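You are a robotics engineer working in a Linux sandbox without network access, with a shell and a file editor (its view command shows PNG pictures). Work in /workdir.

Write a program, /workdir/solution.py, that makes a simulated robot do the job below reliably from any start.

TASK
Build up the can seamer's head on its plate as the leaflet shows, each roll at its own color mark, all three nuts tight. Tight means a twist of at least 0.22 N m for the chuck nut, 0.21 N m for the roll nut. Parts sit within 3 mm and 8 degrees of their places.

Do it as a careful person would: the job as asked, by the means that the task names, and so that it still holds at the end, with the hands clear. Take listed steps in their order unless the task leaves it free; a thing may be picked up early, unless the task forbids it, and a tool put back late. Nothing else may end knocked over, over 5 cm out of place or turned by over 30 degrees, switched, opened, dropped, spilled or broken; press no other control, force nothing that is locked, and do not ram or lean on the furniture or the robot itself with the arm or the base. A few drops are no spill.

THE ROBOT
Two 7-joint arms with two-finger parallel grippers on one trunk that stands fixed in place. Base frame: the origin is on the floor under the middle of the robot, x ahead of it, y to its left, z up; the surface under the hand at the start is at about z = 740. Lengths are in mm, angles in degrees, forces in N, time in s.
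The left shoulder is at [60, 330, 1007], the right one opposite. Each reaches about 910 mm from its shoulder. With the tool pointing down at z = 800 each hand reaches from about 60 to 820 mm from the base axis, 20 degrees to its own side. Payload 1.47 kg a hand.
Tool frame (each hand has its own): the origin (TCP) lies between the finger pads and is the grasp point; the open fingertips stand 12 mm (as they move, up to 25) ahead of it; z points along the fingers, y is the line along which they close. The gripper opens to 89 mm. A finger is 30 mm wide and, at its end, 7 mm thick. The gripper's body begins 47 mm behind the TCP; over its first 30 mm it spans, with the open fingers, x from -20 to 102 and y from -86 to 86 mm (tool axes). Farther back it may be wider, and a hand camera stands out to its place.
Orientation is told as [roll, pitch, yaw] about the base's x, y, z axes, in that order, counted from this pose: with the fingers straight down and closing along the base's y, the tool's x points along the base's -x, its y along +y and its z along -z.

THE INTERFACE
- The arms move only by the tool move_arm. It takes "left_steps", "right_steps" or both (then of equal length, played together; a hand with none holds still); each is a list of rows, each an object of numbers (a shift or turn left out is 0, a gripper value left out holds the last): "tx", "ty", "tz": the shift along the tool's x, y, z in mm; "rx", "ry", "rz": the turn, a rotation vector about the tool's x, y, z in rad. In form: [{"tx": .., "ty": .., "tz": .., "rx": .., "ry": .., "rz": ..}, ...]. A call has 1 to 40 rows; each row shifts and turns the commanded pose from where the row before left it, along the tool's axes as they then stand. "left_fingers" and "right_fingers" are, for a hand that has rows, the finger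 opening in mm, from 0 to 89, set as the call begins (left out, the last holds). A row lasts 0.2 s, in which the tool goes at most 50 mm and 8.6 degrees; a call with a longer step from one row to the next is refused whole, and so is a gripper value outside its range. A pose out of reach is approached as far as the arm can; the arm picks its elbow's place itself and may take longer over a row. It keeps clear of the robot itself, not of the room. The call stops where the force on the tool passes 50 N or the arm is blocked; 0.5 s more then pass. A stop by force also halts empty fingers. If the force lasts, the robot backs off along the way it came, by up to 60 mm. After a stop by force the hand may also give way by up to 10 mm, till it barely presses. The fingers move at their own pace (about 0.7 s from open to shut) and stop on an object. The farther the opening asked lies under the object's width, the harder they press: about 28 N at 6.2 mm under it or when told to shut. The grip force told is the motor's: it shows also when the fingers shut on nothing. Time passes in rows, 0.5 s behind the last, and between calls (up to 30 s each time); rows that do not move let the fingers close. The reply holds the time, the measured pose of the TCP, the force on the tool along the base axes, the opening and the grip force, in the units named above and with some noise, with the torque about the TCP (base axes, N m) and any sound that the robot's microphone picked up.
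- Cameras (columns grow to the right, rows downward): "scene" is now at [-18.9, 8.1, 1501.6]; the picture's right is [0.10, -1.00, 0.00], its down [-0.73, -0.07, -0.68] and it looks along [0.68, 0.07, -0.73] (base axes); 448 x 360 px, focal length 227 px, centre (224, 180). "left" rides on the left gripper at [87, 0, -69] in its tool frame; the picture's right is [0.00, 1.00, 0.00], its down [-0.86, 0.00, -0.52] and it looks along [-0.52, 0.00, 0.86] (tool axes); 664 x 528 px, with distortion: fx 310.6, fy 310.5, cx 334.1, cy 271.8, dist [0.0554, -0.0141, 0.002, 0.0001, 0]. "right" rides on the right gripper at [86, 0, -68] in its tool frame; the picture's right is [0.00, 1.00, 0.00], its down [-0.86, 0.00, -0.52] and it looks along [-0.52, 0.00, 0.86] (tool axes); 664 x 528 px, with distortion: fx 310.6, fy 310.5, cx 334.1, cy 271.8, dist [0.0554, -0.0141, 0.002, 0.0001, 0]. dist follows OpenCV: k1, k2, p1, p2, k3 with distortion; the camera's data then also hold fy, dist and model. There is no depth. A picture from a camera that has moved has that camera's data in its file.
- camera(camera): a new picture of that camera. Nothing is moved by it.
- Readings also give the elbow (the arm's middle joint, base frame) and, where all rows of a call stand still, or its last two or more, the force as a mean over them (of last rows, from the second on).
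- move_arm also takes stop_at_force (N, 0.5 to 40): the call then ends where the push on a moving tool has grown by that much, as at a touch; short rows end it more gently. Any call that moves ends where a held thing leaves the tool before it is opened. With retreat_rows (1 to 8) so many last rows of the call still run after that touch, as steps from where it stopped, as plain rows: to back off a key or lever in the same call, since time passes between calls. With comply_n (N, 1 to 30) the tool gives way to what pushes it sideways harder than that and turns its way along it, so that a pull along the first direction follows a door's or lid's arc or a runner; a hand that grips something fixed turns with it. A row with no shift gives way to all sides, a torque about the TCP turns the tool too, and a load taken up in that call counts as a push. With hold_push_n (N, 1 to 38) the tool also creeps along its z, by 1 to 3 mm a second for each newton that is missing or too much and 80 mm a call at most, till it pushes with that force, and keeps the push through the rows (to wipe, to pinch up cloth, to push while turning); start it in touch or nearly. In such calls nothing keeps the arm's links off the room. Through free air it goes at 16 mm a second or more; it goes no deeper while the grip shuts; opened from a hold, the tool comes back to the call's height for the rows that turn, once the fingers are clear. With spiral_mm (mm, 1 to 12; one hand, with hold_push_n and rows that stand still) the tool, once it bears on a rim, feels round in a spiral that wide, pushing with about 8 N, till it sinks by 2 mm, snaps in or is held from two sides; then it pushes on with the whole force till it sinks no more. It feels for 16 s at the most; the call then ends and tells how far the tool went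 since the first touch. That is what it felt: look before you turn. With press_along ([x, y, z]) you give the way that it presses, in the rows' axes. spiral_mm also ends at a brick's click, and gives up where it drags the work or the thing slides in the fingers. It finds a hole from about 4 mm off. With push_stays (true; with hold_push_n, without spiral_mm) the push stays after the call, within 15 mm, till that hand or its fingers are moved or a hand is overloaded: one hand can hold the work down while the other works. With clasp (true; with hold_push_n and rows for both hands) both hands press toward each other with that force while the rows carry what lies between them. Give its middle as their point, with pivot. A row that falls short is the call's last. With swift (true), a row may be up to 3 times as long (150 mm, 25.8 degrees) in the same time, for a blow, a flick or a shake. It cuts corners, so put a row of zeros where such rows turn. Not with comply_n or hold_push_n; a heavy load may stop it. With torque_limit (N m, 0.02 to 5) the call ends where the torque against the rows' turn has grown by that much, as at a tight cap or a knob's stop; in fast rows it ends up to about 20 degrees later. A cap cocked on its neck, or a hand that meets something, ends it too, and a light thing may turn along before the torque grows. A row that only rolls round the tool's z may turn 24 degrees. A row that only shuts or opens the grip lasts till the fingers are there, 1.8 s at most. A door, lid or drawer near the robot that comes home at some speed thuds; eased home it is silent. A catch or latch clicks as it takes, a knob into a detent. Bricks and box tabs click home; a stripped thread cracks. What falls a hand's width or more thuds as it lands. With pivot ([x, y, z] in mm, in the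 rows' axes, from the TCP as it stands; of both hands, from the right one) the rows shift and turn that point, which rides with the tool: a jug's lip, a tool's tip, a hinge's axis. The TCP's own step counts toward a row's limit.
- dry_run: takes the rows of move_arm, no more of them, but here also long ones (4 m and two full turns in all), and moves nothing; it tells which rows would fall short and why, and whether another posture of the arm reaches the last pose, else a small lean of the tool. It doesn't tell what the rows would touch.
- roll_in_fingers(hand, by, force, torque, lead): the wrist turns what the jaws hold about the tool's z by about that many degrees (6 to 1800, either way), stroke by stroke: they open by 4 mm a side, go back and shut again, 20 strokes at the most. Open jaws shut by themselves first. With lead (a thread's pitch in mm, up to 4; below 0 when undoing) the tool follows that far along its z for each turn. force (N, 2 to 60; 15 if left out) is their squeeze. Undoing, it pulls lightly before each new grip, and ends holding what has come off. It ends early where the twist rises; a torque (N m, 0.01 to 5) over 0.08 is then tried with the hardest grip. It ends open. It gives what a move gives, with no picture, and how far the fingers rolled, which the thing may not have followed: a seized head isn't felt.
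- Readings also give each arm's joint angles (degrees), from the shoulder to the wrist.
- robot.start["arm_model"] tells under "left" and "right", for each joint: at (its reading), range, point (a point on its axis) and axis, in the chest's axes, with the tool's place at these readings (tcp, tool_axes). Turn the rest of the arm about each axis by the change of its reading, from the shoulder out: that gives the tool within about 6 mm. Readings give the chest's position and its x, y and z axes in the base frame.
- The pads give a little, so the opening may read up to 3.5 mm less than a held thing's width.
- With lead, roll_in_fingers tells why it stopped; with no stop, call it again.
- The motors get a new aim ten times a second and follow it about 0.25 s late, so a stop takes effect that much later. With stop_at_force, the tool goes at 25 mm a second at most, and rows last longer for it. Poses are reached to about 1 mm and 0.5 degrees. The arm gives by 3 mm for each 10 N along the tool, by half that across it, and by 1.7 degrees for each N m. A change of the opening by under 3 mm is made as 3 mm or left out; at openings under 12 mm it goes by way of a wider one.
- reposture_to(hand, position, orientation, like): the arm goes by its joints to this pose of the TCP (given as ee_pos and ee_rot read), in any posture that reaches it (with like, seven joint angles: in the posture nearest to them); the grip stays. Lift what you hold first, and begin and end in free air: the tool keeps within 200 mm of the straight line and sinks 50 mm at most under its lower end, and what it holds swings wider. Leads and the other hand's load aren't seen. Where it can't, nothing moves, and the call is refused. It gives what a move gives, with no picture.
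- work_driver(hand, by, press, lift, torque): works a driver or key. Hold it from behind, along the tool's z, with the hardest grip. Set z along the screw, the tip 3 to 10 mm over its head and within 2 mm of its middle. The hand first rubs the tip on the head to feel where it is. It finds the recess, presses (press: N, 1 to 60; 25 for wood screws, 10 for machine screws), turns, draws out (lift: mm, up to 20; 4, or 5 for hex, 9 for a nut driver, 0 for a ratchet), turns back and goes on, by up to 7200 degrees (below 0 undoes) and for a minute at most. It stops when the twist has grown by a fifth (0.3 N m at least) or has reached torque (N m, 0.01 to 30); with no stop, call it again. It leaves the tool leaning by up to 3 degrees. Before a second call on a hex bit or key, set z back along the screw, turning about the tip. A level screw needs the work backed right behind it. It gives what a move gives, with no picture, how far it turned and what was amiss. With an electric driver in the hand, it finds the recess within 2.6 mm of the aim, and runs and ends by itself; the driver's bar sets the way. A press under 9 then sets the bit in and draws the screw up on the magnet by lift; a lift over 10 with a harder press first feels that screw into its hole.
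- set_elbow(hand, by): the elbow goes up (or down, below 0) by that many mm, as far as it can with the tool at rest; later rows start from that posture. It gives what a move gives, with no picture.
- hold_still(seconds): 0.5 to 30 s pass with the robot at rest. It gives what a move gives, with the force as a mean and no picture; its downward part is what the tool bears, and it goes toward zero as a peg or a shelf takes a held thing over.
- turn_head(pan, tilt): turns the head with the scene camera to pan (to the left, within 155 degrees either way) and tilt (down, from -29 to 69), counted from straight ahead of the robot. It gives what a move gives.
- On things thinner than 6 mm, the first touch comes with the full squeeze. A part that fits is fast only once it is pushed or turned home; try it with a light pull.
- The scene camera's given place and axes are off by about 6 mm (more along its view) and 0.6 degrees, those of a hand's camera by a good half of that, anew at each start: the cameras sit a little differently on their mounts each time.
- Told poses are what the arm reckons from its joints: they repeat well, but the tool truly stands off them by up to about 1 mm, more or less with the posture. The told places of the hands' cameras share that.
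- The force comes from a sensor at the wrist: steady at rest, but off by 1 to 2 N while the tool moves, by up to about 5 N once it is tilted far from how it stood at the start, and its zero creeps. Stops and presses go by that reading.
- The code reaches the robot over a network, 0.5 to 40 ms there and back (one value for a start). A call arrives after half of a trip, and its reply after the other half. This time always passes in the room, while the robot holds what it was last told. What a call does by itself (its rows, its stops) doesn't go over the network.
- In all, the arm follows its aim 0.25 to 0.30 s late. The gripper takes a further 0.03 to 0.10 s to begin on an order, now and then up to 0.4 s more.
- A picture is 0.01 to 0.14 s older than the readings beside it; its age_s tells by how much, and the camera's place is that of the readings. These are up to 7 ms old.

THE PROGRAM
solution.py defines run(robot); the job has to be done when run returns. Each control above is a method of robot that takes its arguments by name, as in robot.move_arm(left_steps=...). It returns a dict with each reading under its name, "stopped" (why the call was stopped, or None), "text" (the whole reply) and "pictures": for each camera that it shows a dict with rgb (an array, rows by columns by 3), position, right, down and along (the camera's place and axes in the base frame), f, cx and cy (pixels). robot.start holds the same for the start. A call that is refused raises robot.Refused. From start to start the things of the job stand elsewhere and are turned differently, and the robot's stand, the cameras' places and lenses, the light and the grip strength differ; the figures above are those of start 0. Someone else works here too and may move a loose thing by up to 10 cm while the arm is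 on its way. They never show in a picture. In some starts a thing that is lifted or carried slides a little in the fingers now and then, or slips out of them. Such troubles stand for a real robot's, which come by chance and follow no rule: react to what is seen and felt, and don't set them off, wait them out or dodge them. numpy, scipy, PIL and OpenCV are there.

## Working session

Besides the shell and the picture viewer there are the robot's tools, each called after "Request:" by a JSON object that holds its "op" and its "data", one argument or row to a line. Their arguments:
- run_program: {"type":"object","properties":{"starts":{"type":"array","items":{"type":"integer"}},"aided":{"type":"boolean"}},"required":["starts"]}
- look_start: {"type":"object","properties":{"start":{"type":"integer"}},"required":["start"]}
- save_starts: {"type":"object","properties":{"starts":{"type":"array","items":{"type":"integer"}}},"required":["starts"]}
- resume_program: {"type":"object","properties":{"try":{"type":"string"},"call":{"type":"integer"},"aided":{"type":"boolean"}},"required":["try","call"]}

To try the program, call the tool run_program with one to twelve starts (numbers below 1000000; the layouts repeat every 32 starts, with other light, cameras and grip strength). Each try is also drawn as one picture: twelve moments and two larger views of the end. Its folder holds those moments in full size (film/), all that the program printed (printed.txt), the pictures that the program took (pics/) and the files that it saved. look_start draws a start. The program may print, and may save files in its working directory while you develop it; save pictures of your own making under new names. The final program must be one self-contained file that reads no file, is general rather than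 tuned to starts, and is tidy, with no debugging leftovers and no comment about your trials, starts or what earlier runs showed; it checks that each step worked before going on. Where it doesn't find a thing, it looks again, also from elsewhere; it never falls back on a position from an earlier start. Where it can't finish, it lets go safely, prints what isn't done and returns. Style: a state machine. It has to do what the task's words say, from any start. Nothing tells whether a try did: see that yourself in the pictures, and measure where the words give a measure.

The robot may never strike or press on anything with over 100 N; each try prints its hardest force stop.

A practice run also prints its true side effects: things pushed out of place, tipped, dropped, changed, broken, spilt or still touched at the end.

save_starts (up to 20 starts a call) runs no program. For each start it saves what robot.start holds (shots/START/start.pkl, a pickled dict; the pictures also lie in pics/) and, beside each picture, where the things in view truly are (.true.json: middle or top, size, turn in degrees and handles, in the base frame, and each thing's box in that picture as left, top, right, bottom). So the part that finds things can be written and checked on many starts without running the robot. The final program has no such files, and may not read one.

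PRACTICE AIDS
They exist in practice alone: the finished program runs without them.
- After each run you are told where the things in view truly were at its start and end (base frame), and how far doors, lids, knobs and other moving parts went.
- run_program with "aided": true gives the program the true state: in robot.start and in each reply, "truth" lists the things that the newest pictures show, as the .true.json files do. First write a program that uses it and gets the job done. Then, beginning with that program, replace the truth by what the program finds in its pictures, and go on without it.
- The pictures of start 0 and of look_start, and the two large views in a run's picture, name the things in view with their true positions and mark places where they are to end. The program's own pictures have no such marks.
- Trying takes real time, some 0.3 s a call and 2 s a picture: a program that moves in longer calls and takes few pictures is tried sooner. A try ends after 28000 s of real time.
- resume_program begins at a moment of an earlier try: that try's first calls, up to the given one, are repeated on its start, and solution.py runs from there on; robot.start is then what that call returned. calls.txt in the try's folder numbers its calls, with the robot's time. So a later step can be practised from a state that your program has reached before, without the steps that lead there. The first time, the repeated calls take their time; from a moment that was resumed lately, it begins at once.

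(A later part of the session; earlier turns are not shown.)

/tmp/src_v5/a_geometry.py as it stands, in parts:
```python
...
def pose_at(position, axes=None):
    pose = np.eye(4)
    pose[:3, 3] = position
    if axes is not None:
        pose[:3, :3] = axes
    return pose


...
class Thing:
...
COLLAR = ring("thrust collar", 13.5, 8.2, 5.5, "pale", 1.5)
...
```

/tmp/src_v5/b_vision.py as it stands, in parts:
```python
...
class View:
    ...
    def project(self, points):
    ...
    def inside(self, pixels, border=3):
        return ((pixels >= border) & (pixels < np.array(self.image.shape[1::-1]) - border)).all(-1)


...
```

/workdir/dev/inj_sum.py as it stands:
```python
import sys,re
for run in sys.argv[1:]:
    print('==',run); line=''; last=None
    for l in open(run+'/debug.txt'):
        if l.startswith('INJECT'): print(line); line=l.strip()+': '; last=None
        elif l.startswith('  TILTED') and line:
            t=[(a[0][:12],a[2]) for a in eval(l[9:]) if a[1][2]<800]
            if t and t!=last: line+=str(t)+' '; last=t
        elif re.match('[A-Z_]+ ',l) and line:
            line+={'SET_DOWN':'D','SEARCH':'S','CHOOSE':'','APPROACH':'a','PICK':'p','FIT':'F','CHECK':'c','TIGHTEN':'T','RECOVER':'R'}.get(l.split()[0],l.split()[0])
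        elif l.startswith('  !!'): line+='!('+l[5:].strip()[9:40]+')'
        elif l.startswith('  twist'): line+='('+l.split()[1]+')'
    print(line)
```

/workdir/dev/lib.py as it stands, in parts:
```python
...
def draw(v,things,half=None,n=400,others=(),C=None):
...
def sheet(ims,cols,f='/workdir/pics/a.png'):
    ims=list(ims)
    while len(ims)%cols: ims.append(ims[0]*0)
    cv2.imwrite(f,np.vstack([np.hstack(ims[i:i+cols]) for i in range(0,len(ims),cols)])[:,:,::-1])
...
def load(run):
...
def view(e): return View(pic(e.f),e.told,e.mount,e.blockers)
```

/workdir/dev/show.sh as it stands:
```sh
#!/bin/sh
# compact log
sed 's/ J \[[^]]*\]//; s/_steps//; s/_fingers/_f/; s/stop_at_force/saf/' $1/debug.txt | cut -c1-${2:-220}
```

Request:
{"op": "run_program", "data": {
  "starts": [128,129,130,131,132,133,134,135,136,137,138,139],
  "aided": true
}}

```text
start 128: the program ran to its end; ended at 1183 s after 310 calls; force stops 0; side effects: none; picture: runs/021_start128/film.png
truly, at the start (base frame, mm): chuck spacer middle [524.0, -104.0, 749.0], turned 45.0 degrees; seaming chuck middle [564.0, -362.0, 748.0], turned 4.0 degrees; roll arm middle [429.0, 36.0, 770.0], turned -98.0 degrees; bronze bushing middle [636.0, 250.0, 751.0], turned -24.0 degrees; gold seaming roll middle [630.0, -192.0, 748.0], turned -147.0 degrees; thrust collar middle [441.0, 159.0, 744.0], turned 124.0 degrees; roll arm middle [750.0, -83.0, 770.0], turned -55.0 degrees; bronze bushing middle [545.0, -272.0, 751.0], turned -47.0 degrees; blue seaming roll middle [721.0, 134.0, 748.0], turned 19.0 degrees; thrust collar middle [675.0, -362.0, 744.0], turned -97.0 degrees; chuck nut middle [459.0, -159.0, 748.0], turned -26.0 degrees; roll nut middle [639.0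, 373.0, 747.0], turned -62.0 degrees; roll nut middle [699.0, -190.0, 747.0], turned -44.0 degrees
truly, at the end (base frame, mm): seaming chuck middle [640.0, 10.0, 811.0], turned 91.0 degrees; roll arm middle [603.0, 83.0, 799.0], turned 143.0 degrees; gold seaming roll middle [630.0, -192.0, 748.0], turned -147.0 degrees; thrust collar middle [441.0, 159.0, 744.0], turned 124.0 degrees; roll arm middle [442.0, -91.0, 770.0], turned -41.0 degrees; bronze bushing middle [545.0, -272.0, 751.0], turned -47.0 degrees; blue seaming roll middle [721.0, 134.0, 748.0], turned 19.0 degrees; thrust collar middle [675.0, -362.0, 744.0], turned -97.0 degrees; chuck nut middle [640.0, 10.0, 828.0], turned -24.0 degrees; roll nut middle [699.0, -190.0, 747.0], turned -44.0 degrees
PICK: injected
PICK: the fingers met something on the way down
PICK: injected
Not done: the roll arm
Not done: the roll arm
Not done: the bushing
Not done: the bushing
Not done: the gold roll
Not done: the blue roll
Not done: the thrust collar
Not done: the thrust collar
Not done: the roll nut, screwed on tight
Not done: the roll nut, screwed on tight
calls 310 t 1182.8

start 129: the program ran to its end; ended at 1241 s after 376 calls; force stops 0; side effects: none; picture: runs/021_start129/film.png
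truly, at the start (base frame, mm): chuck spacer middle [747.0, 196.0, 749.0], turned 15.0 degrees; seaming chuck middle [577.0, -225.0, 748.0], turned 137.0 degrees; roll arm middle [552.0, -8.0, 770.0], turned 83.0 degrees; bronze bushing middle [759.0, 350.0, 751.0], turned -111.0 degrees; gold seaming roll middle [788.0, -156.0, 748.0], turned 96.0 degrees; thrust collar middle [623.0, 326.0, 744.0], turned 132.0 degrees; roll arm middle [548.0, 104.0, 770.0], turned 29.0 degrees; bronze bushing middle [790.0, -91.0, 751.0], turned -144.0 degrees; blue seaming roll middle [837.0, 317.0, 748.0], turned 164.0 degrees; thrust collar middle [694.0, -63.0, 744.0], turned 172.0 degrees; chuck nut middle [688.0, -150.0, 748.0], turned 169.0 degrees; roll nut middle [594.0, 442.0, 747.0], turned 145.0 degrees; roll nut middle [546.0, -136.0, 747.0], turned 176.0 degrees
truly, at the end (base frame, mm): chuck spacer middle [690.0, 60.0, 793.0], turned 5.0 degrees; seaming chuck middle [690.0, 60.0, 811.0], turned 180.0 degrees; roll arm middle [690.0, 2.0, 814.0], turned -91.0 degrees; gold seaming roll middle [690.0, 118.0, 811.0], turned 104.0 degrees; thrust collar middle [690.0, 118.0, 825.0], turned 111.0 degrees; roll arm middle [690.0, 118.0, 814.0], turned -91.0 degrees; blue seaming roll middle [689.0, 2.0, 811.0], turned 94.0 degrees; thrust collar middle [690.0, 2.0, 825.0], turned 159.0 degrees; chuck nut middle [690.0, 60.0, 828.0], turned 162.0 degrees; roll nut middle [690.0, 2.0, 836.0], turned 31.0 degrees; roll nut middle [690.0, 118.0, 836.0], turned -168.0 degrees
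PICK: the fingers missed the gold roll
PICK: injected
The head is built up and its three nuts are tight.
calls 376 t 1241.3

start 130: the program ran to its end; ended at 1705 s after 506 calls; force stops 0; side effects: none; picture: runs/021_start130/film.png
truly, at the start (base frame, mm): chuck spacer middle [514.0, -2.0, 749.0], turned 65.0 degrees; seaming chuck middle [442.0, 144.0, 748.0], turned 143.0 degrees; roll arm middle [708.0, 204.0, 770.0], turned -81.0 degrees; bronze bushing middle [608.0, 211.0, 751.0], turned -74.0 degrees; gold seaming roll middle [648.0, -78.0, 748.0], turned -165.0 degrees; thrust collar middle [639.0, 347.0, 744.0], turned -134.0 degrees; roll arm middle [751.0, -12.0, 770.0], turned 114.0 degrees; bronze bushing middle [729.0, 106.0, 751.0], turned 40.0 degrees; blue seaming roll middle [791.0, 314.0, 748.0], turned -85.0 degrees; thrust collar middle [593.0, -152.0, 744.0], turned 22.0 degrees; chuck nut middle [668.0, -205.0, 748.0], turned 162.0 degrees; roll nut middle [677.0, 267.0, 747.0], turned -83.0 degrees; roll nut middle [582.0, -366.0, 747.0], turned -75.0 degrees
truly, at the end (base frame, mm): chuck spacer middle [640.0, 60.0, 793.0], turned 75.0 degrees; seaming chuck middle [640.0, 60.0, 811.0], turned -180.0 degrees; roll arm middle [640.0, 2.0, 814.0], turned -91.0 degrees; gold seaming roll middle [639.0, 118.0, 811.0], turned -166.0 degrees; thrust collar middle [639.0, 117.0, 825.0], turned -145.0 degrees; roll arm middle [640.0, 118.0, 814.0], turned -91.0 degrees; blue seaming roll middle [640.0, 2.0, 811.0], turned -31.0 degrees; thrust collar middle [640.0, 2.0, 825.0], turned 41.0 degrees; chuck nut middle [640.0, 60.0, 828.0], turned -169.0 degrees; roll nut middle [640.0, 118.0, 836.0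], turned -106.0 degrees; roll nut middle [640.0, 2.0, 836.0], turned -56.0 degrees
PICK: injected
PICK: injected
PICK: injected
The head is built up and its three nuts are tight.
calls 506 t 1705.3

start 131: the program ran to its end; ended at 1262 s after 379 calls; force stops 0; side effects: none; picture: runs/021_start131/film.png
truly, at the start (base frame, mm): chuck spacer middle [743.0, 48.0, 749.0], turned 142.0 degrees; seaming chuck middle [459.0, 17.0, 748.0], turned 94.0 degrees; roll arm middle [575.0, 231.0, 770.0], turned -107.0 degrees; bronze bushing middle [519.0, 60.0, 751.0], turned 95.0 degrees; gold seaming roll middle [732.0, -132.0, 748.0], turned -113.0 degrees; thrust collar middle [573.0, 320.0, 744.0], turned -41.0 degrees; roll arm middle [586.0, -306.0, 770.0], turned 88.0 degrees; bronze bushing middle [497.0, -69.0, 751.0], turned 40.0 degrees; blue seaming roll middle [689.0, 230.0, 748.0], turned 100.0 degrees; thrust collar middle [347.0, -158.0, 744.0], turned -81.0 degrees; chuck nut middle [495.0, -147.0, 748.0], turned 47.0 degrees; roll nut middle [545.0, 455.0, 747.0], turned -63.0 degrees; roll nut middle [578.0, -219.0, 747.0], turned -175.0 degrees
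truly, at the end (base frame, mm): seaming chuck middle [640.0, 60.0, 811.0], turned -179.0 degrees; roll arm middle [640.0, 118.0, 814.0], turned -91.0 degrees; gold seaming roll middle [640.0, 118.0, 811.0], turned -84.0 degrees; thrust collar middle [640.0, 118.0, 825.0], turned -62.0 degrees; roll arm middle [640.0, 2.0, 814.0], turned -91.0 degrees; blue seaming roll middle [639.0, 2.0, 811.0], turned 48.0 degrees; thrust collar middle [640.0, 2.0, 825.0], turned -83.0 degrees; chuck nut middle [640.0, 60.0, 828.0], turned 39.0 degrees; roll nut middle [640.0, 118.0, 836.0], turned -105.0 degrees; roll nut middle [640.0, 2.0, 836.0], turned -167.0 degrees
PICK: injected
PICK: injected
PICK: injected
The head is built up and its three nuts are tight.
calls 379 t 1261.5

start 132: the program ran to its end; ended at 2520 s after 865 calls; force stops 0; side effects: head nut b on the floor; picture: runs/021_start132/film.png
truly, at the start (base frame, mm): chuck spacer middle [517.0, 341.0, 749.0], turned -91.0 degrees; seaming chuck middle [557.0, -55.0, 748.0], turned 152.0 degrees; roll arm middle [613.0, 270.0, 770.0], turned -164.0 degrees; bronze bushing middle [482.0, 253.0, 751.0], turned 4.0 degrees; gold seaming roll middle [640.0, -86.0, 748.0], turned -59.0 degrees; thrust collar middle [825.0, 420.0, 744.0], turned 44.0 degrees; roll arm middle [682.0, -231.0, 770.0], turned 118.0 degrees; bronze bushing middle [659.0, -158.0, 751.0], turned -43.0 degrees; blue seaming roll middle [706.0, 323.0, 748.0], turned 54.0 degrees; thrust collar middle [396.0, 14.0, 744.0], turned -168.0 degrees; chuck nut middle [452.0, -109.0, 748.0], turned 95.0 degrees; roll nut middle [505.0, 453.0, 747.0], turned 59.0 degrees; roll nut middle [558.0, -198.0, 747.0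], turned 158.0 degrees
truly, at the end (base frame, mm): chuck spacer middle [640.0, 110.0, 793.0], turned -108.0 degrees; seaming chuck middle [640.0, 110.0, 811.0], turned 0.0 degrees; roll arm middle [640.0, 168.0, 814.0], turned -91.0 degrees; gold seaming roll middle [639.0, 168.0, 811.0], turned -57.0 degrees; thrust collar middle [640.0, 52.0, 825.0], turned 127.0 degrees; roll arm middle [641.0, 52.0, 814.0], turned -90.0 degrees; blue seaming roll middle [640.0, 52.0, 811.0], turned -6.0 degrees; thrust collar middle [640.0, 168.0, 825.0], turned -140.0 degrees; chuck nut middle [640.0, 110.0, 828.0], turned 90.0 degrees; roll nut middle [640.0, 168.0, 836.0], turned 18.0 degrees
PICK: injected
PICK: injected
PICK: injected
PICK: injected
PICK: injected
PICK: injected
PICK: injected
Not done: the roll nut, screwed on tight
calls 865 t 2520.4

start 133: the program ran to its end; ended at 2276 s after 966 calls; force stops 0; side effects: none; picture: runs/021_start133/film.png
truly, at the start (base frame, mm): chuck spacer middle [532.0, 94.0, 749.0], turned -161.0 degrees; seaming chuck middle [387.0, -282.0, 748.0], turned -152.0 degrees; roll arm middle [726.0, 107.0, 770.0], turned 18.0 degrees; bronze bushing middle [457.0, 105.0, 751.0], turned -1.0 degrees; gold seaming roll middle [643.0, -280.0, 748.0], turned -117.0 degrees; thrust collar middle [685.0, -155.0, 744.0], turned 15.0 degrees; roll arm middle [505.0, -115.0, 770.0], turned -41.0 degrees; bronze bushing middle [511.0, 10.0, 751.0], turned -141.0 degrees; blue seaming roll middle [639.0, 132.0, 748.0], turned 101.0 degrees; thrust collar middle [563.0, -315.0, 744.0], turned 11.0 degrees; chuck nut middle [480.0, -221.0, 748.0], turned 175.0 degrees; roll nut middle [562.0, 167.0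, 747.0], turned 155.0 degrees; roll nut middle [595.0, -430.0, 747.0], turned 62.0 degrees
truly, at the end (base frame, mm): chuck spacer middle [640.0, -40.0, 793.0], turned -171.0 degrees; seaming chuck middle [640.0, -40.0, 811.0], turned -90.0 degrees; roll arm middle [640.0, -99.0, 814.0], turned -90.0 degrees; bronze bushing middle [609.0, 47.0, 751.0], turned 76.0 degrees; gold seaming roll middle [643.0, -280.0, 748.0], turned -117.0 degrees; roll arm middle [640.0, 18.0, 814.0], turned -90.0 degrees; bronze bushing middle [640.0, 18.0, 809.0], turned -111.0 degrees; blue seaming roll middle [639.0, 133.0, 748.0], turned 101.0 degrees; thrust collar middle [563.0, -315.0, 744.0], turned 11.0 degrees; chuck nut middle [640.0, -40.0, 828.0], turned 170.0 degrees; roll nut middle [562.0, 167.0, 747.0], turned 155.0 degrees; roll nut middle [595.0, -430.0, 747.0], turned 62.0 degrees
PICK: injected
Not done: the bushing
Not done: the gold roll
Not done: the blue roll
Not done: the thrust collar
Not done: the thrust collar
Not done: the roll nut, screwed on tight
Not done: the roll nut, screwed on tight
calls 966 t 2275.7

start 134: the program ran to its end; ended at 2275 s after 932 calls; force stops 0; side effects: head roll a on the floor; picture: runs/021_start134/film.png
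truly, at the start (base frame, mm): chuck spacer middle [514.0, 60.0, 749.0], turned -144.0 degrees; seaming chuck middle [524.0, -63.0, 748.0], turned 68.0 degrees; roll arm middle [743.0, 126.0, 770.0], turned 27.0 degrees; bronze bushing middle [795.0, -133.0, 751.0], turned 54.0 degrees; gold seaming roll middle [770.0, -251.0, 748.0], turned 96.0 degrees; thrust collar middle [752.0, 252.0, 744.0], turned -167.0 degrees; roll arm middle [722.0, -518.0, 770.0], turned -30.0 degrees; bronze bushing middle [610.0, -462.0, 751.0], turned 68.0 degrees; blue seaming roll middle [843.0, 166.0, 748.0], turned 121.0 degrees; thrust collar middle [642.0, -281.0, 744.0], turned 32.0 degrees; chuck nut middle [564.0, -328.0, 748.0], turned 102.0 degrees; roll nut middle [622.0, 117.0, 747.0], turned -104.0 degrees; roll nut middle [755.0, -393.0, 747.0], turned -68.0 degrees
truly, at the end (base frame, mm): seaming chuck middle [690.0, -90.0, 811.0], turned 90.0 degrees; roll arm middle [691.0, -148.0, 814.0], turned -90.0 degrees; thrust collar middle [752.0, 252.0, 744.0], turned -167.0 degrees; roll arm middle [690.0, -32.0, 814.0], turned -90.0 degrees; blue seaming roll middle [843.0, 166.0, 748.0], turned 121.0 degrees; thrust collar middle [642.0, -281.0, 744.0], turned 32.0 degrees; chuck nut middle [690.0, -90.0, 828.0], turned 106.0 degrees; roll nut middle [622.0, 117.0, 747.0], turned -104.0 degrees; roll nut middle [755.0, -393.0, 747.0], turned -68.0 degrees
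PICK: injected
PICK: injected
Not done: the gold roll
Not done: the blue roll
Not done: the thrust collar
Not done: the thrust collar
Not done: the roll nut, screwed on tight
Not done: the roll nut, screwed on tight
calls 932 t 2275.4

start 135: the program ran to its end; ended at 2338 s after 822 calls; force stops 0; side effects: head nut a on the floor; picture: runs/021_start135/film.png
truly, at the start (base frame, mm): chuck spacer middle [386.0, 255.0, 749.0], turned 115.0 degrees; seaming chuck middle [435.0, -224.0, 748.0], turned 36.0 degrees; roll arm middle [513.0, 226.0, 770.0], turned -55.0 degrees; bronze bushing middle [748.0, 126.0, 751.0], turned 47.0 degrees; gold seaming roll middle [649.0, -177.0, 748.0], turned -137.0 degrees; thrust collar middle [673.0, 175.0, 744.0], turned 165.0 degrees; roll arm middle [446.0, 123.0, 770.0], turned -110.0 degrees; bronze bushing middle [545.0, -340.0, 751.0], turned -145.0 degrees; blue seaming roll middle [773.0, 194.0, 748.0], turned 81.0 degrees; thrust collar middle [465.0, -37.0, 744.0], turned -180.0 degrees; chuck nut middle [559.0, -277.0, 748.0], turned 44.0 degrees; roll nut middle [617.0, 294.0, 747.0], turned -53.0 degrees; roll nut middle [646.0, -310.0, 747.0], turned 51.0 degrees
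truly, at the end (base frame, mm): seaming chuck middle [640.0, 10.0, 811.0], turned 89.0 degrees; roll arm middle [640.0, 68.0, 814.0], turned -91.0 degrees; gold seaming roll middle [640.0, 68.0, 811.0], turned -140.0 degrees; roll arm middle [640.0, -49.0, 814.0], turned -90.0 degrees; blue seaming roll middle [641.0, -49.0, 811.0], turned 31.0 degrees; chuck nut middle [640.0, 10.0, 828.0], turned 46.0 degrees
PICK: injected
PICK: injected
PICK: injected
PICK: injected
Not done: the roll nut, screwed on tight
calls 822 t 2338.0

start 136: the program ran to its end; ended at 1686 s after 562 calls; force stops 0; side effects: none; picture: runs/021_start136/film.png
truly, at the start (base frame, mm): chuck spacer middle [664.0, -81.0, 749.0], turned 173.0 degrees; seaming chuck middle [472.0, 116.0, 748.0], turned -72.0 degrees; roll arm middle [580.0, 217.0, 770.0], turned -59.0 degrees; bronze bushing middle [702.0, 225.0, 751.0], turned -44.0 degrees; gold seaming roll middle [738.0, -182.0, 748.0], turned 110.0 degrees; thrust collar middle [641.0, 442.0, 744.0], turned -129.0 degrees; roll arm middle [811.0, -334.0, 770.0], turned 91.0 degrees; bronze bushing middle [683.0, -370.0, 751.0], turned -140.0 degrees; blue seaming roll middle [762.0, 302.0, 748.0], turned 165.0 degrees; thrust collar middle [496.0, -258.0, 744.0], turned -17.0 degrees; chuck nut middle [624.0, -159.0, 748.0], turned 79.0 degrees; roll nut middle [576.0, 309.0, 747.0], turned -42.0 degrees; roll nut middle [665.0, -264.0, 747.0], turned -162.0 degrees
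truly, at the end (base frame, mm): seaming chuck middle [640.0, 60.0, 811.0], turned -92.0 degrees; roll arm middle [641.0, 118.0, 814.0], turned -90.0 degrees; gold seaming roll middle [640.0, 118.0, 811.0], turned -162.0 degrees; roll arm middle [640.0, 2.0, 814.0], turned -90.0 degrees; blue seaming roll middle [640.0, 2.0, 811.0], turned 28.0 degrees; chuck nut middle [640.0, 60.0, 828.0], turned 85.0 degrees; roll nut middle [576.0, 309.0, 747.0], turned -42.0 degrees; roll nut middle [665.0, -264.0, 747.0], turned -162.0 degrees
FIT: the seaming chuck slipped out
PICK: injected
PICK: injected
PICK: injected
PICK: injected
PICK: injected
Not done: the thrust collar
Not done: the roll nut, screwed on tight
Not done: the roll nut, screwed on tight
calls 562 t 1686.1

start 137: the program ran to its end; ended at 1902 s after 594 calls; force stops 0; side effects: none; picture: runs/021_start137/film.png
truly, at the start (base frame, mm): chuck spacer middle [692.0, 383.0, 749.0], turned 28.0 degrees; seaming chuck middle [732.0, -83.0, 748.0], turned 150.0 degrees; roll arm middle [526.0, 272.0, 770.0], turned 64.0 degrees; bronze bushing middle [455.0, 27.0, 751.0], turned -94.0 degrees; gold seaming roll middle [771.0, -194.0, 748.0], turned 39.0 degrees; thrust collar middle [546.0, 449.0, 744.0], turned -156.0 degrees; roll arm middle [649.0, -67.0, 770.0], turned -21.0 degrees; bronze bushing middle [778.0, 33.0, 751.0], turned -148.0 degrees; blue seaming roll middle [780.0, 237.0, 748.0], turned 80.0 degrees; thrust collar middle [567.0, -120.0, 744.0], turned -75.0 degrees; chuck nut middle [559.0, -213.0, 748.0], turned -99.0 degrees; roll nut middle [623.0, 387.0, 747.0], turned 79.0 degrees; roll nut middle [684.0, -273.0, 747.0], turned 18.0 degrees
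truly, at the end (base frame, mm): chuck spacer middle [640.0, 110.0, 793.0], turned 8.0 degrees; seaming chuck middle [640.0, 110.0, 811.0], turned -179.0 degrees; roll arm middle [640.0, 168.0, 814.0], turned -91.0 degrees; gold seaming roll middle [639.0, 169.0, 811.0], turned 35.0 degrees; roll arm middle [640.0, 52.0, 814.0], turned -91.0 degrees; blue seaming roll middle [639.0, 52.0, 811.0], turned 59.0 degrees; thrust collar middle [639.0, 52.0, 825.0], turned -56.0 degrees; chuck nut middle [640.0, 110.0, 828.0], turned -27.0 degrees; roll nut middle [640.0, 52.0, 836.0], turned -107.0 degrees
PICK: injected
PICK: injected
PICK: injected
PICK: injected
PICK: injected
The head is built up and its three nuts are tight.
calls 594 t 1901.5

start 138: the program ran to its end; ended at 1987 s after 603 calls; force stops 0; side effects: none; picture: runs/021_start138/film.png
truly, at the start (base frame, mm): chuck spacer middle [761.0, 119.0, 749.0], turned 92.0 degrees; seaming chuck middle [634.0, -307.0, 748.0], turned 166.0 degrees; roll arm middle [525.0, 317.0, 770.0], turned 28.0 degrees; bronze bushing middle [499.0, -44.0, 751.0], turned -118.0 degrees; gold seaming roll middle [669.0, -106.0, 748.0], turned -101.0 degrees; thrust collar middle [434.0, 151.0, 744.0], turned -167.0 degrees; roll arm middle [547.0, 93.0, 770.0], turned 19.0 degrees; bronze bushing middle [757.0, -43.0, 751.0], turned 27.0 degrees; blue seaming roll middle [674.0, 419.0, 748.0], turned 112.0 degrees; thrust collar middle [644.0, -19.0, 744.0], turned -172.0 degrees; chuck nut middle [556.0, -94.0, 748.0], turned -61.0 degrees; roll nut middle [565.0, 518.0, 747.0], turned 148.0 degrees; roll nut middle [747.0, -187.0, 747.0], turned 162.0 degrees
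truly, at the end (base frame, mm): chuck spacer middle [640.0, 110.0, 793.0], turned 93.0 degrees; seaming chuck middle [640.0, 110.0, 811.0], turned -180.0 degrees; roll arm middle [640.0, 168.0, 814.0], turned -91.0 degrees; gold seaming roll middle [640.0, 167.0, 811.0], turned -136.0 degrees; thrust collar middle [640.0, 51.0, 825.0], turned 179.0 degrees; roll arm middle [640.0, 52.0, 814.0], turned -91.0 degrees; blue seaming roll middle [639.0, 52.0, 811.0], turned 44.0 degrees; thrust collar middle [639.0, 168.0, 825.0], turned -152.0 degrees; chuck nut middle [640.0, 110.0, 828.0], turned -52.0 degrees; roll nut middle [640.0, 52.0, 836.0], turned 72.0 degrees; roll nut middle [640.0, 168.0, 836.0], turned -162.0 degrees
PICK: the fingers missed the seaming chuck
PICK: injected
PICK: injected
PICK: injected
PICK: injected
PICK: injected
PICK: injected
PICK: injected
The head is built up and its three nuts are tight.
calls 603 t 1986.5

start 139: the program ran to its end; ended at 1359 s after 409 calls; force stops 0; side effects: none; picture: runs/021_start139/film.png
truly, at the start (base frame, mm): chuck spacer middle [491.0, 142.0, 749.0], turned 42.0 degrees; seaming chuck middle [635.0, -28.0, 748.0], turned -27.0 degrees; roll arm middle [794.0, 403.0, 770.0], turned -111.0 degrees; bronze bushing middle [515.0, 276.0, 751.0], turned 28.0 degrees; gold seaming roll middle [766.0, -126.0, 748.0], turned -109.0 degrees; thrust collar middle [609.0, 399.0, 744.0], turned 153.0 degrees; roll arm middle [728.0, -26.0, 770.0], turned 172.0 degrees; bronze bushing middle [521.0, -12.0, 751.0], turned -137.0 degrees; blue seaming roll middle [716.0, 308.0, 748.0], turned 15.0 degrees; thrust collar middle [610.0, -126.0, 744.0], turned 20.0 degrees;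 chuck nut middle [506.0, -126.0, 748.0], turned -20.0 degrees; roll nut middle [605.0, 537.0, 747.0], turned -15.0 degrees; roll nut middle [688.0, -214.0, 747.0], turned 80.0 degrees
truly, at the end (base frame, mm): chuck spacer middle [640.0, 110.0, 793.0], turned 42.0 degrees; seaming chuck middle [640.0, 110.0, 811.0], turned 0.0 degrees; roll arm middle [640.0, 168.0, 814.0], turned -91.0 degrees; gold seaming roll middle [640.0, 168.0, 811.0], turned -119.0 degrees; thrust collar middle [640.0, 168.0, 825.0], turned 132.0 degrees; roll arm middle [640.0, 52.0, 814.0], turned -91.0 degrees; blue seaming roll middle [639.0, 52.0, 811.0], turned 92.0 degrees; thrust collar middle [640.0, 52.0, 825.0], turned 39.0 degrees; chuck nut middle [640.0, 110.0, 828.0], turned -29.0 degrees; roll nut middle [640.0, 168.0, 836.0], turned -68.0 degrees; roll nut middle [640.0, 52.0, 836.0], turned 72.0 degrees
PICK: injected
PICK: injected
The head is built up and its three nuts are tight.
calls 409 t 1359.0
```

```bash
cd /workdir; python dev/inj_sum.py runs/021_* | cut -c1-330
```

```text
== runs/021_start128

INJECT chuck spacer [-53. -52.]: R[('chuck spacer', 180)] apFcap!(the fingers met something on th)RapFcapFcTcTcT(0.360)cap
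INJECT roll arm [-14.  56.]: Rc[('chuck spacer', 180), ('roll arm', 90)] SapFDapFDapFDapFDapFDapFDapFDapFDapFDapFDapFDapFFINISHD
== runs/021_start129
(0.370)capFcapFcapFcapDapFcapDap!(the fingers missed the gold rol)RapFcapDapFcapFcapFcap
INJECT roll nut [-24. 139.]: RapFcTcTcT(0.300)capFcTcTcT(0.300)cFINISH
== runs/021_start130

INJECT chuck nut [  9. -88.]: RSapDapFcTcTcT(0.310)cap
INJECT roll arm [27. 93.]: R[('roll arm', 90)] aapDapFcSaapDaapFcapFcapFcapFcap
INJECT blue roll [ 11. -35.]: Rc[('blue seaming', 92)] SSapDaapDa[('blue seaming', 180)] pFcapFcapFcapFcTcTcT(0.320)capFcTcTcT(0.340)cFINISH
== runs/021_start131

INJECT seaming chuck [-20.  -5.]: Rc[('seaming chuc', 180)] SapDaapFcapFcTcTcT(0.340)capFcapFcapFcap
INJECT bushing [-81. -97.]: RapFcapFcapFcapFcapFcapFcTcTcT(0.310)cap
INJECT roll nut [ -3. -70.]: RcSapFcTcTcT(0.340)cFINISH
== runs/021_start132

INJECT seaming chuck [-26. -51.]: R[('seaming chuc', 180)] SapDaapDaapFcaapFcTcTcT(0.370)cap
INJECT roll arm [-16. 117.]: RapFcap
INJECT roll arm [   8. -112.]: RapFcap
INJECT bushing [-57.  89.]: RapDapFcaSaSapDap
INJECT bushing [-14.  -0.]: R[('bronze bushi', 104)] SapDa[('bronze bushi', 103)] apDapFcaapDapFcapFcapFcapDap
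INJECT thrust collar [ 8. 10.]: R[('thrust colla', 180)] SapDapFcapFcTcTcT(0.310)cap
INJECT roll nut [ -9. -87.]: Rc[('roll nut', 96)] [('roll nut', 90)] SaSSaSaSaSaSaSFINISH
== runs/021_start133
(0.330)capFcapFcap
INJECT bushing [-13.  64.]: Rc[('bronze bushi', 104)] SapDapFcSSSSSSSSSSSSFINISH
== runs/021_start134

INJECT chuck spacer [-7.  6.]: RcSapDapFcapFcapFcTcTcT(0.330)capFcapDapFcapFcapDapFcap
INJECT gold roll [ 4. 49.]: Rc[('gold seaming', 67)] [('gold seaming', 180)] SSSSSSSSSSSFINISH
== runs/021_start135
(0.410)capFcap
INJECT roll arm [-36. -26.]: RSapDapFcapFcapFcap
INJECT gold roll [2. 0.]: RSapDapFcapFcapFcap
INJECT thrust collar [10. 10.]: RapFcap
INJECT roll nut [-3. 85.]: RcSapFcTcTcT(0.380)cSSaSaSSSaSaSaSFINISH
== runs/021_start136
!(he seaming chuck slipped out)RcSapDapFcapFcTcTcT(0.310)capFcap
INJECT roll arm [  38. -133.]: RapFcapFcap
INJECT bushing [  5. -99.]: R[('bronze bushi', 104)] apDapFcap
INJECT gold roll [15. 13.]: RSapDapFcap
INJECT blue roll [  7. -42.]: RcSapDapFcap
INJECT thrust collar [-0. 65.]: RcS[('thrust colla', 90)] apFcSSSaSaSaSaSaSaSFINISH
== runs/021_start137

INJECT chuck nut [-17. -69.]: RSapDa[('chuck nut', 180)] pFcpDa[('chuck nut', 90)] pDapFcTcTcT(0.330)capFcapFcapFcapDap
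INJECT bushing [  5. -30.]: RcSapDapFcapDap
INJECT gold roll [-55. -11.]: RSapDapFcapFcapFcapFcap
INJECT roll nut [-0. 64.]: Rc[('roll nut', 180)] SapFcpDa[('roll nut', 90)] pDapFcTcTcT(0.330)cap
INJECT roll nut [  3. -77.]: Rc[('roll nut', 90)] SaapDa[('roll nut', 180)] pFcpDaapFcTcTcT(0.340)cFINISH
== runs/021_start138
!(the fingers missed the seaming )RapFcap
INJECT chuck nut [-27. -66.]: RSapDapFcTcTcT(0.310)cap
INJECT roll arm [-45. 115.]: RapFcapFcap
INJECT bushing [-41.  -4.]: RapDapFcSapDapFcapDap
INJECT gold roll [-24.  28.]: RcSapDapFcapFcap
INJECT thrust collar [-79.  51.]: RapFcSapDap
INJECT thrust collar [-53. -26.]: RSapDapFcap
INJECT roll nut [-6. 83.]: Rc[('roll nut', 90)] SapDapFcTcTcT(0.350)capDapDa[('roll nut', 180)] pFcpDaapFcTcTcT(0.320)cFINISH
== runs/021_start139
(0.320)capFcapFcapFcapFcapDapFcap
INJECT blue roll [18.  0.]: RSapDapFcapFcapFcapFcTcTcT(0.330)cap
INJECT roll nut [  3. -74.]: Rc[('roll nut', 90)] SapDa[('roll nut', 180)] pFcpDaapFcTcTcT(0.350)cFINISH
```

```bash
cd /workdir; dev/show.sh runs/021_start133 200 | grep -v '^    #' | awk '/INJECT/{f=1} f' | head -50
```

```text
INJECT bushing [-13.  64.]
RECOVER bushing #145 t477
CHECK bushing #145 t477
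  TILTED [('bronze bushing', [609.0, 47.0, 751.0], 104, 76.0)]
  plate sup 0.77 [0.29 0.17]
  post #147 sup 0.00 [0. 0. 0.]
  TILTED [('bronze bushing', [609.0, 47.0, 751.0], 104, 76.0)]
  plate sup 0.75 [-0.09 -0.03]
  post #149 sup 0.00 [0. 0. 0.]
  TILTED [('bronze bushing', [609.0, 47.0, 751.0], 104, 76.0)]
  plate sup 0.72 [ 0.16 -0.4 ]
  post #151 sup 0.00 [0. 0. 0.]
SEARCH bushing #151 t489
  TILTED [('bronze bushing', [609.0, 47.0, 751.0], 104, 76.0)]
  seen #153 [('roll nut', 562, 167, 0.89), ('blue roll', 638, 131, 0.86), ('bushing', 511, 9, 0.79)]
  TILTED [('bronze bushing', [609.0, 47.0, 751.0], 104, 76.0)]
  seen #155 [('roll nut', 562, 167, 0.88), ('blue roll', 639, 131, 0.85), ('bushing', 511, 10, 0.79)]
  TILTED [('bronze bushing', [609.0, 47.0, 751.0], 104, 76.0)]
  seen #157 [('thrust collar', 562, -317, 0.94), ('gold roll', 642, -281, 0.85), ('bushing', 511, 9, 0.83)]
  stray ('bushing', array([511.,   9., 751.]), 1, np.float64(1.12))
CHOOSE bushing #157 t501
  grip right bushing [511.04   9.47 741.05] cost 30 [-140.01    0.03   -0.53] False 
APPROACH bushing #157 t501
  TILTED [('bronze bushing', [609.0, 47.0, 751.0], 104, 76.0)]
  seen #160 []
PICK bushing #160 t525
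SET_DOWN bushing #164 t534
  TILTED [('bronze bushing', [609.0, 47.0, 751.0], 104, 76.0)]
  held #166 sup 0.73 [0. 0. 0.] [0. 0. 0.]
  seen #166 []
CHOOSE bushing #171 t554
  grip right bushing [480.82  19.64 740.  ] cost 2 [-140.02    0.     -0.  ] True 
APPROACH bushing #171 t554
  TILTED [('bronze bushing', [609.0, 47.0, 751.0], 104, 76.0)]
  seen #173 [('bushing', 480, 19, 0.81)]
PICK bushing #173 t558
FIT bushing #177 t567
  TILTED [('bronze bushing', [609.0, 47.0, 751.0], 104, 76.0)]
  held #179 sup 0.77 [0. 0. 0.] [0. 0. 0.]
  plate sup 0.81 [-0.04  0.05]
CHECK bushing #182 t579
  TILTED [('bronze bushing', [609.0, 47.0, 751.0], 104, 76.0)]
  plate sup 0.80 [0.05 0.14]
  post #185 sup 0.79 [-0.06 -0.06  0.43]
CHOOSE bushing #185 t582
  grip right bushing [480.39  19.14 740.  ] cost 2 [-140.02    0.     -0.  ] True 
SEARCH bushing #185 t582
  TILTED [('bronze bushing', [609.0, 47.0, 751.0], 104, 76.0)]
  seen #187 [('roll nut', 562, 167, 0.9), ('gold roll', 643, -280, 0.86), ('roll nut', 595, -433, 0.85), ('blue roll', 639, 132, 0.84)]
  TILTED [('bronze bushing', [609.0, 47.0, 751.0], 104, 76.0)]
```

```bash
cd /workdir; dev/show.sh runs/021_start136 200 | grep -v '^    #' | awk '/INJECT thrust/{f=1} f' | head -90
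```

```text
INJECT thrust collar [-0. 65.]
RECOVER thrust collar #346 t1038
CHECK thrust collar #346 t1038
  plate sup 0.76 [-0.07 -0.04]
  post #348 sup 0.00 [0. 0. 0.]
  plate sup 0.77 [ 0.28 -0.12]
  post #350 sup 0.00 [0. 0. 0.]
  plate sup 0.68 [0.12 0.08]
  post #352 sup 0.00 [0. 0. 0.]
SEARCH thrust collar #352 t1050
  TILTED [('thrust collar', [956.0, 553.0, 754.0], 90, -137.0)]
  seen #354 [('roll nut', 575, 310, 0.88)]
  seen #356 [('roll nut', 575, 309, 0.89)]
  seen #358 [('roll nut', 665, -265, 0.86)]
  stray None
  seen #360 []
  seen #362 [('roll nut', 575, 309, 0.87)]
  TILTED [('thrust collar', [956.0, 553.0, 754.0], 90, -137.0)]
  seen #364 [('roll nut', 576, 309, 0.86)]
  stray None
  TILTED [('thrust collar', [956.0, 553.0, 754.0], 90, -137.0)]
  seen #367 [('thrust collar', 496, -258, 0.94), ('roll nut', 665, -264, 0.92)]
  TILTED [('thrust collar', [956.0, 553.0, 754.0], 90, -137.0)]
  seen #369 [('thrust collar', 495, -259, 0.94), ('roll nut', 664, -265, 0.9)]
  TILTED [('thrust collar', [956.0, 553.0, 754.0], 90, -137.0)]
  seen #371 [('roll nut', 576, 312, 0.88)]
  stray None
CHOOSE thrust collar #371 t1101
  grip right thrust collar [ 494.64 -258.71  740.  ] cost 11 [170.  10.   0.] True 
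APPROACH thrust collar #371 t1101
  TILTED [('thrust collar', [956.0, 553.0, 754.0], 90, -137.0)]
  seen #373 [('thrust collar', 495, -258, 0.95)]
PICK thrust collar #373 t1107
FIT thrust collar #377 t1117
  TILTED [('thrust collar', [956.0, 553.0, 754.0], 90, -137.0)]
  held #379 sup 0.67 [0. 0. 0.] [0. 0. 0.]
  plate sup 0.61 [-0.06 -0.  ]
CHECK thrust collar #382 t1128
  TILTED [('thrust collar', [956.0, 553.0, 754.0], 90, -137.0)]
  plate sup 0.62 [-0.06  0.11]
  post #385 sup 0.64 [ 0.12 -0.01 -0.95]
CHOOSE thrust collar #385 t1131
  grip right thrust collar [ 495.23 -258.22  740.  ] cost 11 [170.  10.   0.] True 
SEARCH thrust collar #385 t1131
  TILTED [('thrust collar', [956.0, 553.0, 754.0], 90, -137.0)]
  seen #388 [('roll nut', 575, 310, 0.89)]
  seen #390 []
  seen #392 [('roll nut', 666, -265, 0.83)]
  stray None
  seen #395 [('roll nut', 665, -265, 0.9)]
  TILTED [('thrust collar', [956.0, 553.0, 754.0], 90, -137.0)]
  seen #397 [('roll nut', 575, 313, 0.9)]
  seen #399 [('roll nut', 665, -264, 0.91)]
  stray None
  seen #402 []
  seen #404 [('roll nut', 575, 309, 0.85)]
  TILTED [('thrust collar', [956.0, 553.0, 754.0], 90, -137.0)]
  seen #406 [('roll nut', 575, 309, 0.88)]
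  stray None
  TILTED [('thrust collar', [956.0, 553.0, 754.0], 90, -137.0)]
  seen #409 [('roll nut', 665, -265, 0.9)]
  TILTED [('thrust collar', [956.0, 553.0, 754.0], 90, -137.0)]
  seen #411 []
  TILTED [('thrust collar', [956.0, 553.0, 754.0], 90, -137.0)]
  seen #413 [('roll nut', 576, 310, 0.9)]
  stray None
  TILTED [('thrust collar', [956.0, 553.0, 754.0], 90, -137.0)]
  seen #416 [('roll nut', 576, 310, 0.89)]
  TILTED [('thrust collar', [956.0, 553.0, 754.0], 90, -137.0)]
  seen #418 [('roll nut', 575, 309, 0.89)]
  TILTED [('thrust collar', [956.0, 553.0, 754.0], 90, -137.0)]
  seen #420 [('roll nut', 576, 309, 0.87)]
  stray None
  seen #424 [('roll nut', 665, -263, 0.85)]
  seen #426 [('roll nut', 664, -264, 0.85)]
  seen #428 [('roll nut', 665, -264, 0.85)]
  stray None
  TILTED [('thrust collar', [956.0, 553.0, 754.0], 90, -137.0)]
  seen #432 [('roll nut', 576, 309, 0.86)]
  seen #434 [('roll nut', 575, 308, 0.85)]
  seen #436 [('roll nut', 576, 309, 0.78)]
  stray None
  seen #439 [('roll nut', 666, -264, 0.9)]
  seen #441 []
  seen #443 [('roll nut', 665, -264, 0.89)]
  stray None
  TILTED [('thrust collar', [956.0, 553.0, 754.0], 90, -137.0)]
  seen #446 [('roll nut', 576, 309, 0.85)]
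  seen #448 [('roll nut', 577, 309, 0.83)]
  seen #450 [('roll nut', 577, 309, 0.9)]
```

```bash
cd /workdir/dev; cat > t38.py <<'E'
from lib import *
R,F=load('021_start133')
es=[e for e in F if e.kind=='parts' and e.n>150][:24]
C=np.array([609,47,751.])
ims=[]
for e in es:
    v=view(e)
    if v.inside(v.project(C),20): 
        im=draw(v,[Thing(COLLAR,pose_at([0,0,0]))],half=90,n=300,C=C); cv2.putText(im,str(e.n),(3,16),0,.6,(255,255,0),2); ims.append(im)
sheet(ims[:15],5)
E
python t38.py
```

```text
(no output)
```

View /workdir/pics/a.png

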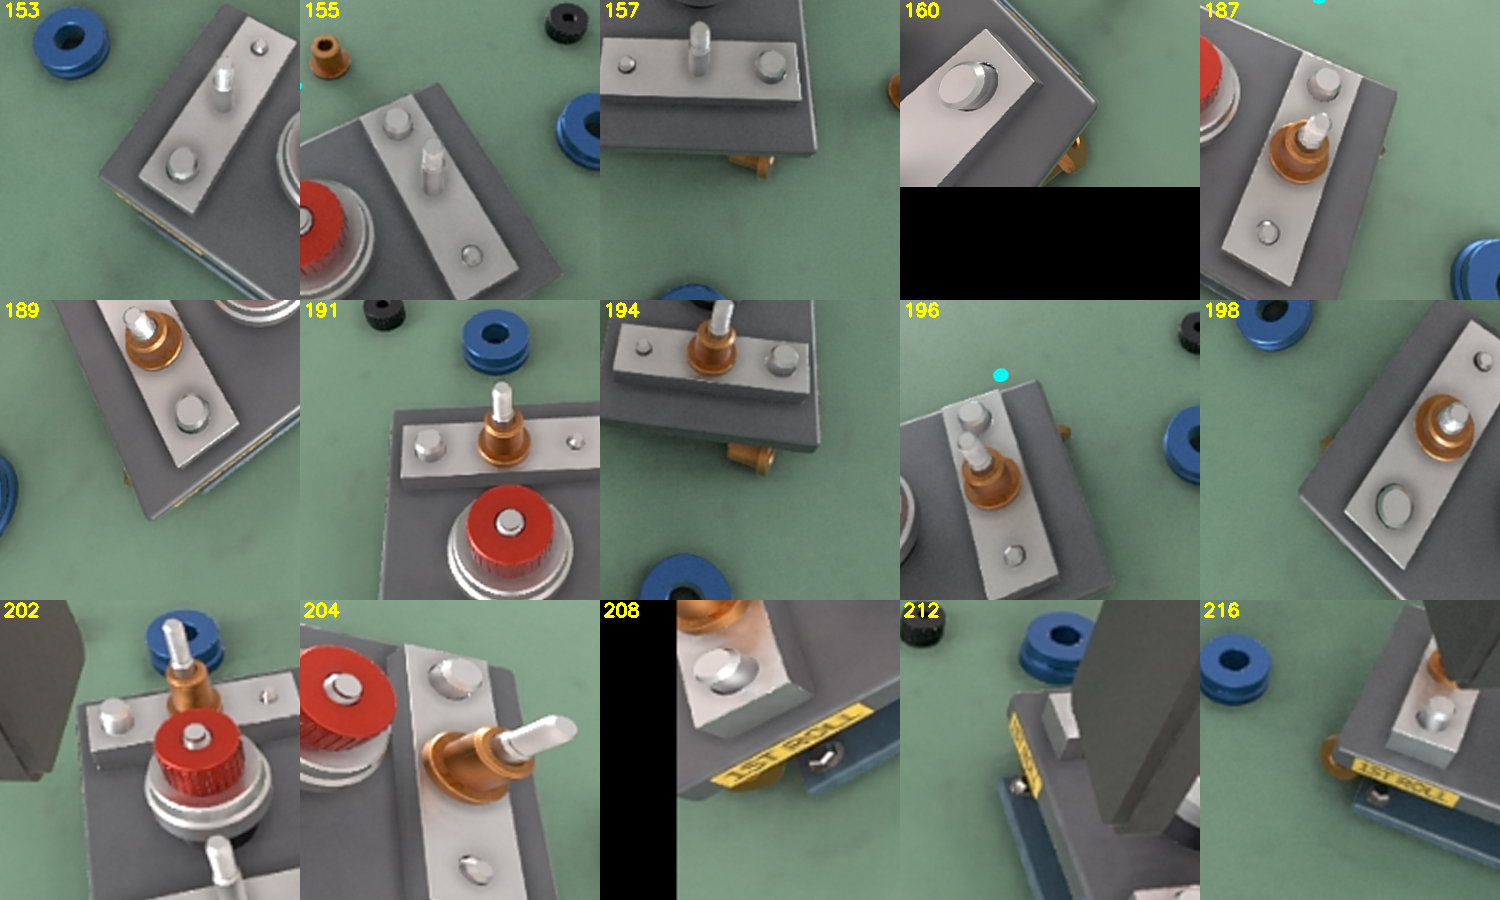

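```bash
cd /workdir; for s in 129 138 128; do echo == $s; dev/show.sh runs/021_start$s 230 | grep -B12 -A6 '!! Hindered' | cut -c1-230 | head -24; done
```

```text
== 129
    #195 t620 rise<set_down r {'right': 9} [520.6, -19.7, 883.8] [0.0, 15.0, -139.9] w 58.5 F [-0.2, -0.1, -0.1] T [0.03, -0.03, 0.01]  
CHOOSE gold roll #195 t620
  grip left gold roll [520.92 -19.2  740.  ] cost 0 [139.73   0.    -0.  ] True 
APPROACH gold roll #195 t620
    #196 t624 glide<travel r {'right': 15, 'right_f': 89.0} [589.4, -360.3, 998.9] [0.1, 0.0, -177.1] w 88.5 F [-0.4, 0.0, 0.3] T [0.01, -0.07, 0.01]  
    #197 t629 glide<travel l {'left': 24, 'left_f': 89.0} [519.2, -19.5, 837.9] [0.2, -0.3, 139.7] w 88.8 F [-0.3, -0.4, -0.1] T [0.06, -0.04, 0.02]  
  seen #198 [('gold roll', 521, -20, 0.86), ('roll nut', 545, -136, 0.82)]
PICK gold roll #198 t629
    #199 t631 glide<pick l {'left': 5, 'left_f': 58.8} [520.4, -20.5, 838.3] [0.2, -0.3, 139.7] w 58.8 F [0.0, -0.4, -0.1] T [0.06, 0.01, 0.02]  
    #200 t635 feel_to<pick l {'left': 17, 'saf': 8} [520.9, -19.6, 771.3] [-0.2, 0.0, 139.7] w 58.8 F [-0.3, -0.4, -0.1] T [0.07, -0.03, 0.02]  
    #201 t636 set_f<pick l {'left': 1, 'left_fingers': 0.0} [521.2, -20.4, 771.6] [-0.2, 0.0, 139.7] w 0.0 F [0.0, -0.5, 0.3] T [0.09, 0.01, 0.02]  
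    #202 t637 set_f<pick l {'left': 1, 'left_fingers': 58.8} [521.2, -20.3, 771.6] [-0.2, 0.0, 139.7] w 59.1 F [0.0, -0.4, 0.1] T [0.07, 0.0, 0.02]  
  !! Hindered the fingers missed the gold roll
RECOVER gold roll #202 t637
    #203 t640 rise<recover l {'left': 9} [520.5, -19.7, 881.5] [-0.2, 0.1, 139.7] w 59.1 F [-0.2, -0.4, -0.2] T [0.07, -0.03, 0.02]  
    #205 t644 glide<travel l {'left': 6, 'left_f': 89.0} [520.5, -19.9, 939.9] [0.1, -0.1, 139.7] w 88.8 F [-0.6, -0.1, 0.0] T [0.02, -0.08, 0.01]  
  seen #206 [('thrust collar', 622, 327, 0.93), ('gold roll', 484, 59, 0.87), ('roll nut', 546, -135, 0.84)]
CHOOSE gold roll #206 t644
  grip left gold roll [483.64  59.08 740.  ] cost 0 [150.   0.   0.] True 
== 138
  post #57 sup 0.60 [ 0.26 -0.01  0.08]
CHOOSE seaming chuck #57 t145
  grip right seaming chuck [ 633.7  -307.03  740.  ] cost 8 [-165.52   10.      0.  ] True 
APPROACH seaming chuck #57 t145
    #58 t151 glide<travel l {'left': 17, 'left_f': 89.0} [590.3, 531.0, 999.9] [0.2, 0.0, -178.6] w 88.9 F [-0.1, 0.0, 0.2] T [0.0, -0.02, 0.0]  
    #59 t157 glide<travel r {'right': 28, 'right_f': 89.0} [634.0, -306.3, 840.5] [0.0, 10.0, -165.5] w 88.9 F [-0.3, -0.2, 0.1] T [0.03, -0.03, 0.01]  
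  seen #60 [('seaming chuck', 634, -308, 0.82)]
PICK seaming chuck #60 t157
    #61 t161 glide<pick r {'right': 5, 'right_f': 66.0} [634.5, -308.5, 840.6] [0.0, 10.0, -165.5] w 66.0 F [-0.4, 0.0, 0.2] T [0.0, -0.05, 0.0]  
    #62 t165 feel_to<pick r {'right': 19, 'saf': 8} [633.6, -308.5, 766.4] [0.0, 10.0, -165.5] w 66.0 F [-0.2, -0.1, -0.1] T [0.02, -0.03, 0.01]  
    #63 t167 set_f<pick r {'right': 1, 'right_fingers': 0.0} [633.6, -308.7, 767.2] [0.0, 10.0, -165.5] w 0.0 F [-0.5, -0.7, 0.9] T [0.02, -0.01, 0.01]  
    #64 t168 set_f<pick r {'right': 1, 'right_fingers': 66.0} [633.9, -307.9, 767.1] [0.1, 10.0, -165.5] w 65.6 F [-0.4, 0.0, -0.1] T [0.01, -0.05, 0.0]  
  !! Hindered the fingers missed the seaming chuck
RECOVER seaming chuck #64 t168
    #65 t170 rise<recover r {'right': 9} [633.6, -308.7, 883.9] [0.1, 10.1, -165.5] w 65.6 F [-0.2, -0.1, 0.0] T [0.01, -0.02, 0.01]  
    #67 t174 glide<travel r {'right': 6, 'right_f': 89.0} [634.0, -308.6, 941.2] [-0.2, -0.2, -165.4] w 88.9 F [-0.3, 0.2, 0.0] T [-0.02, -0.04, 0.0]  
  seen #68 [('chuck nut', 556, -94, 0.88), ('seaming chuck', 553, -308, 0.84), ('gold roll', 669, -108, 0.84), ('bushing', 499, -44, 0.67)]
CHOOSE seaming chuck #68 t174
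  grip right seaming chuck [ 553.24 -307.88  740.  ] cost 8 [-166.65   10.      0.  ] True 
== 128
    #68 t179 rise<see_post r {'right': 7} [639.5, 8.9, 879.2] [0.0, 0.0, -150.1] w 43.2 F [0.1, 0.2, -0.1] T [-0.02, 0.03, -0.01]  
    #69 t181 set_f<see_post r {'right': 1, 'right_fingers': 89.0} [639.5, 9.0, 879.1] [0.0, 0.0, -150.1] w 88.8 F [0.1, 0.2, -0.1] T [-0.03, 0.02, -0.01]  
  plate sup 0.63 [ 0.04 -0.15]
  post #70 sup 0.79 [ 0.17 -0.05 -0.41]
CHOOSE seaming chuck #70 t181
  grip right seaming chuck [ 564.29 -361.85  740.  ] cost 0 [-156.99    0.      0.  ] True 
APPROACH seaming chuck #70 t181
    #71 t186 glide<travel r {'right': 20, 'right_f': 89.0} [564.9, -361.5, 836.0] [0.0, 0.2, -156.8] w 88.8 F [0.3, 0.2, 0.1] T [-0.03, 0.06, -0.01]  
  seen #72 [('thrust collar', 675, -361, 0.87), ('seaming chuck', 564, -361, 0.82), ('bushing', 545, -272, 0.81)]
PICK seaming chuck #72 t186
    #73 t189 glide<pick r {'right': 5, 'right_f': 66.0} [564.9, -361.5, 836.0] [0.0, 0.2, -156.8] w 66.0 F [0.4, 0.3, 0.1] T [-0.05, 0.07, -0.01]  
    #74 t194 feel_to<pick r {'right': 19, 'saf': 8} [564.7, -361.9, 768.5] [0.3, 0.0, -157.4] w 66.0 F [0.3, 0.4, 1.2] T [-0.08, 0.01, 0.0] stopped in row 19 (right hand): TOUCH 
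  !! Hindered the fingers met something on the way down
RECOVER seaming chuck #74 t194
    #75 t196 rise<recover r {'right': 9} [564.8, -362.0, 880.3] [0.2, 0.0, -156.9] w 66.0 F [0.2, 0.1, 0.0] T [-0.02, 0.04, -0.01]  
    #77 t200 glide<travel r {'right': 6, 'right_f': 89.0} [564.8, -361.6, 940.0] [-0.3, -0.1, -156.9] w 88.8 F [0.3, 0.2, 0.1] T [-0.03, 0.06, -0.01]  
  seen #78 [('thrust collar', 675, -361, 0.91), ('chuck nut', 458, -159, 0.87), ('seaming chuck', 592, -426, 0.82), ('bushing', 545, -272, 0.81)]
CHOOSE seaming chuck #78 t200
  grip right seaming chuck [ 592.27 -425.52  740.  ] cost 0 [150.67   0.     0.  ] True 
```

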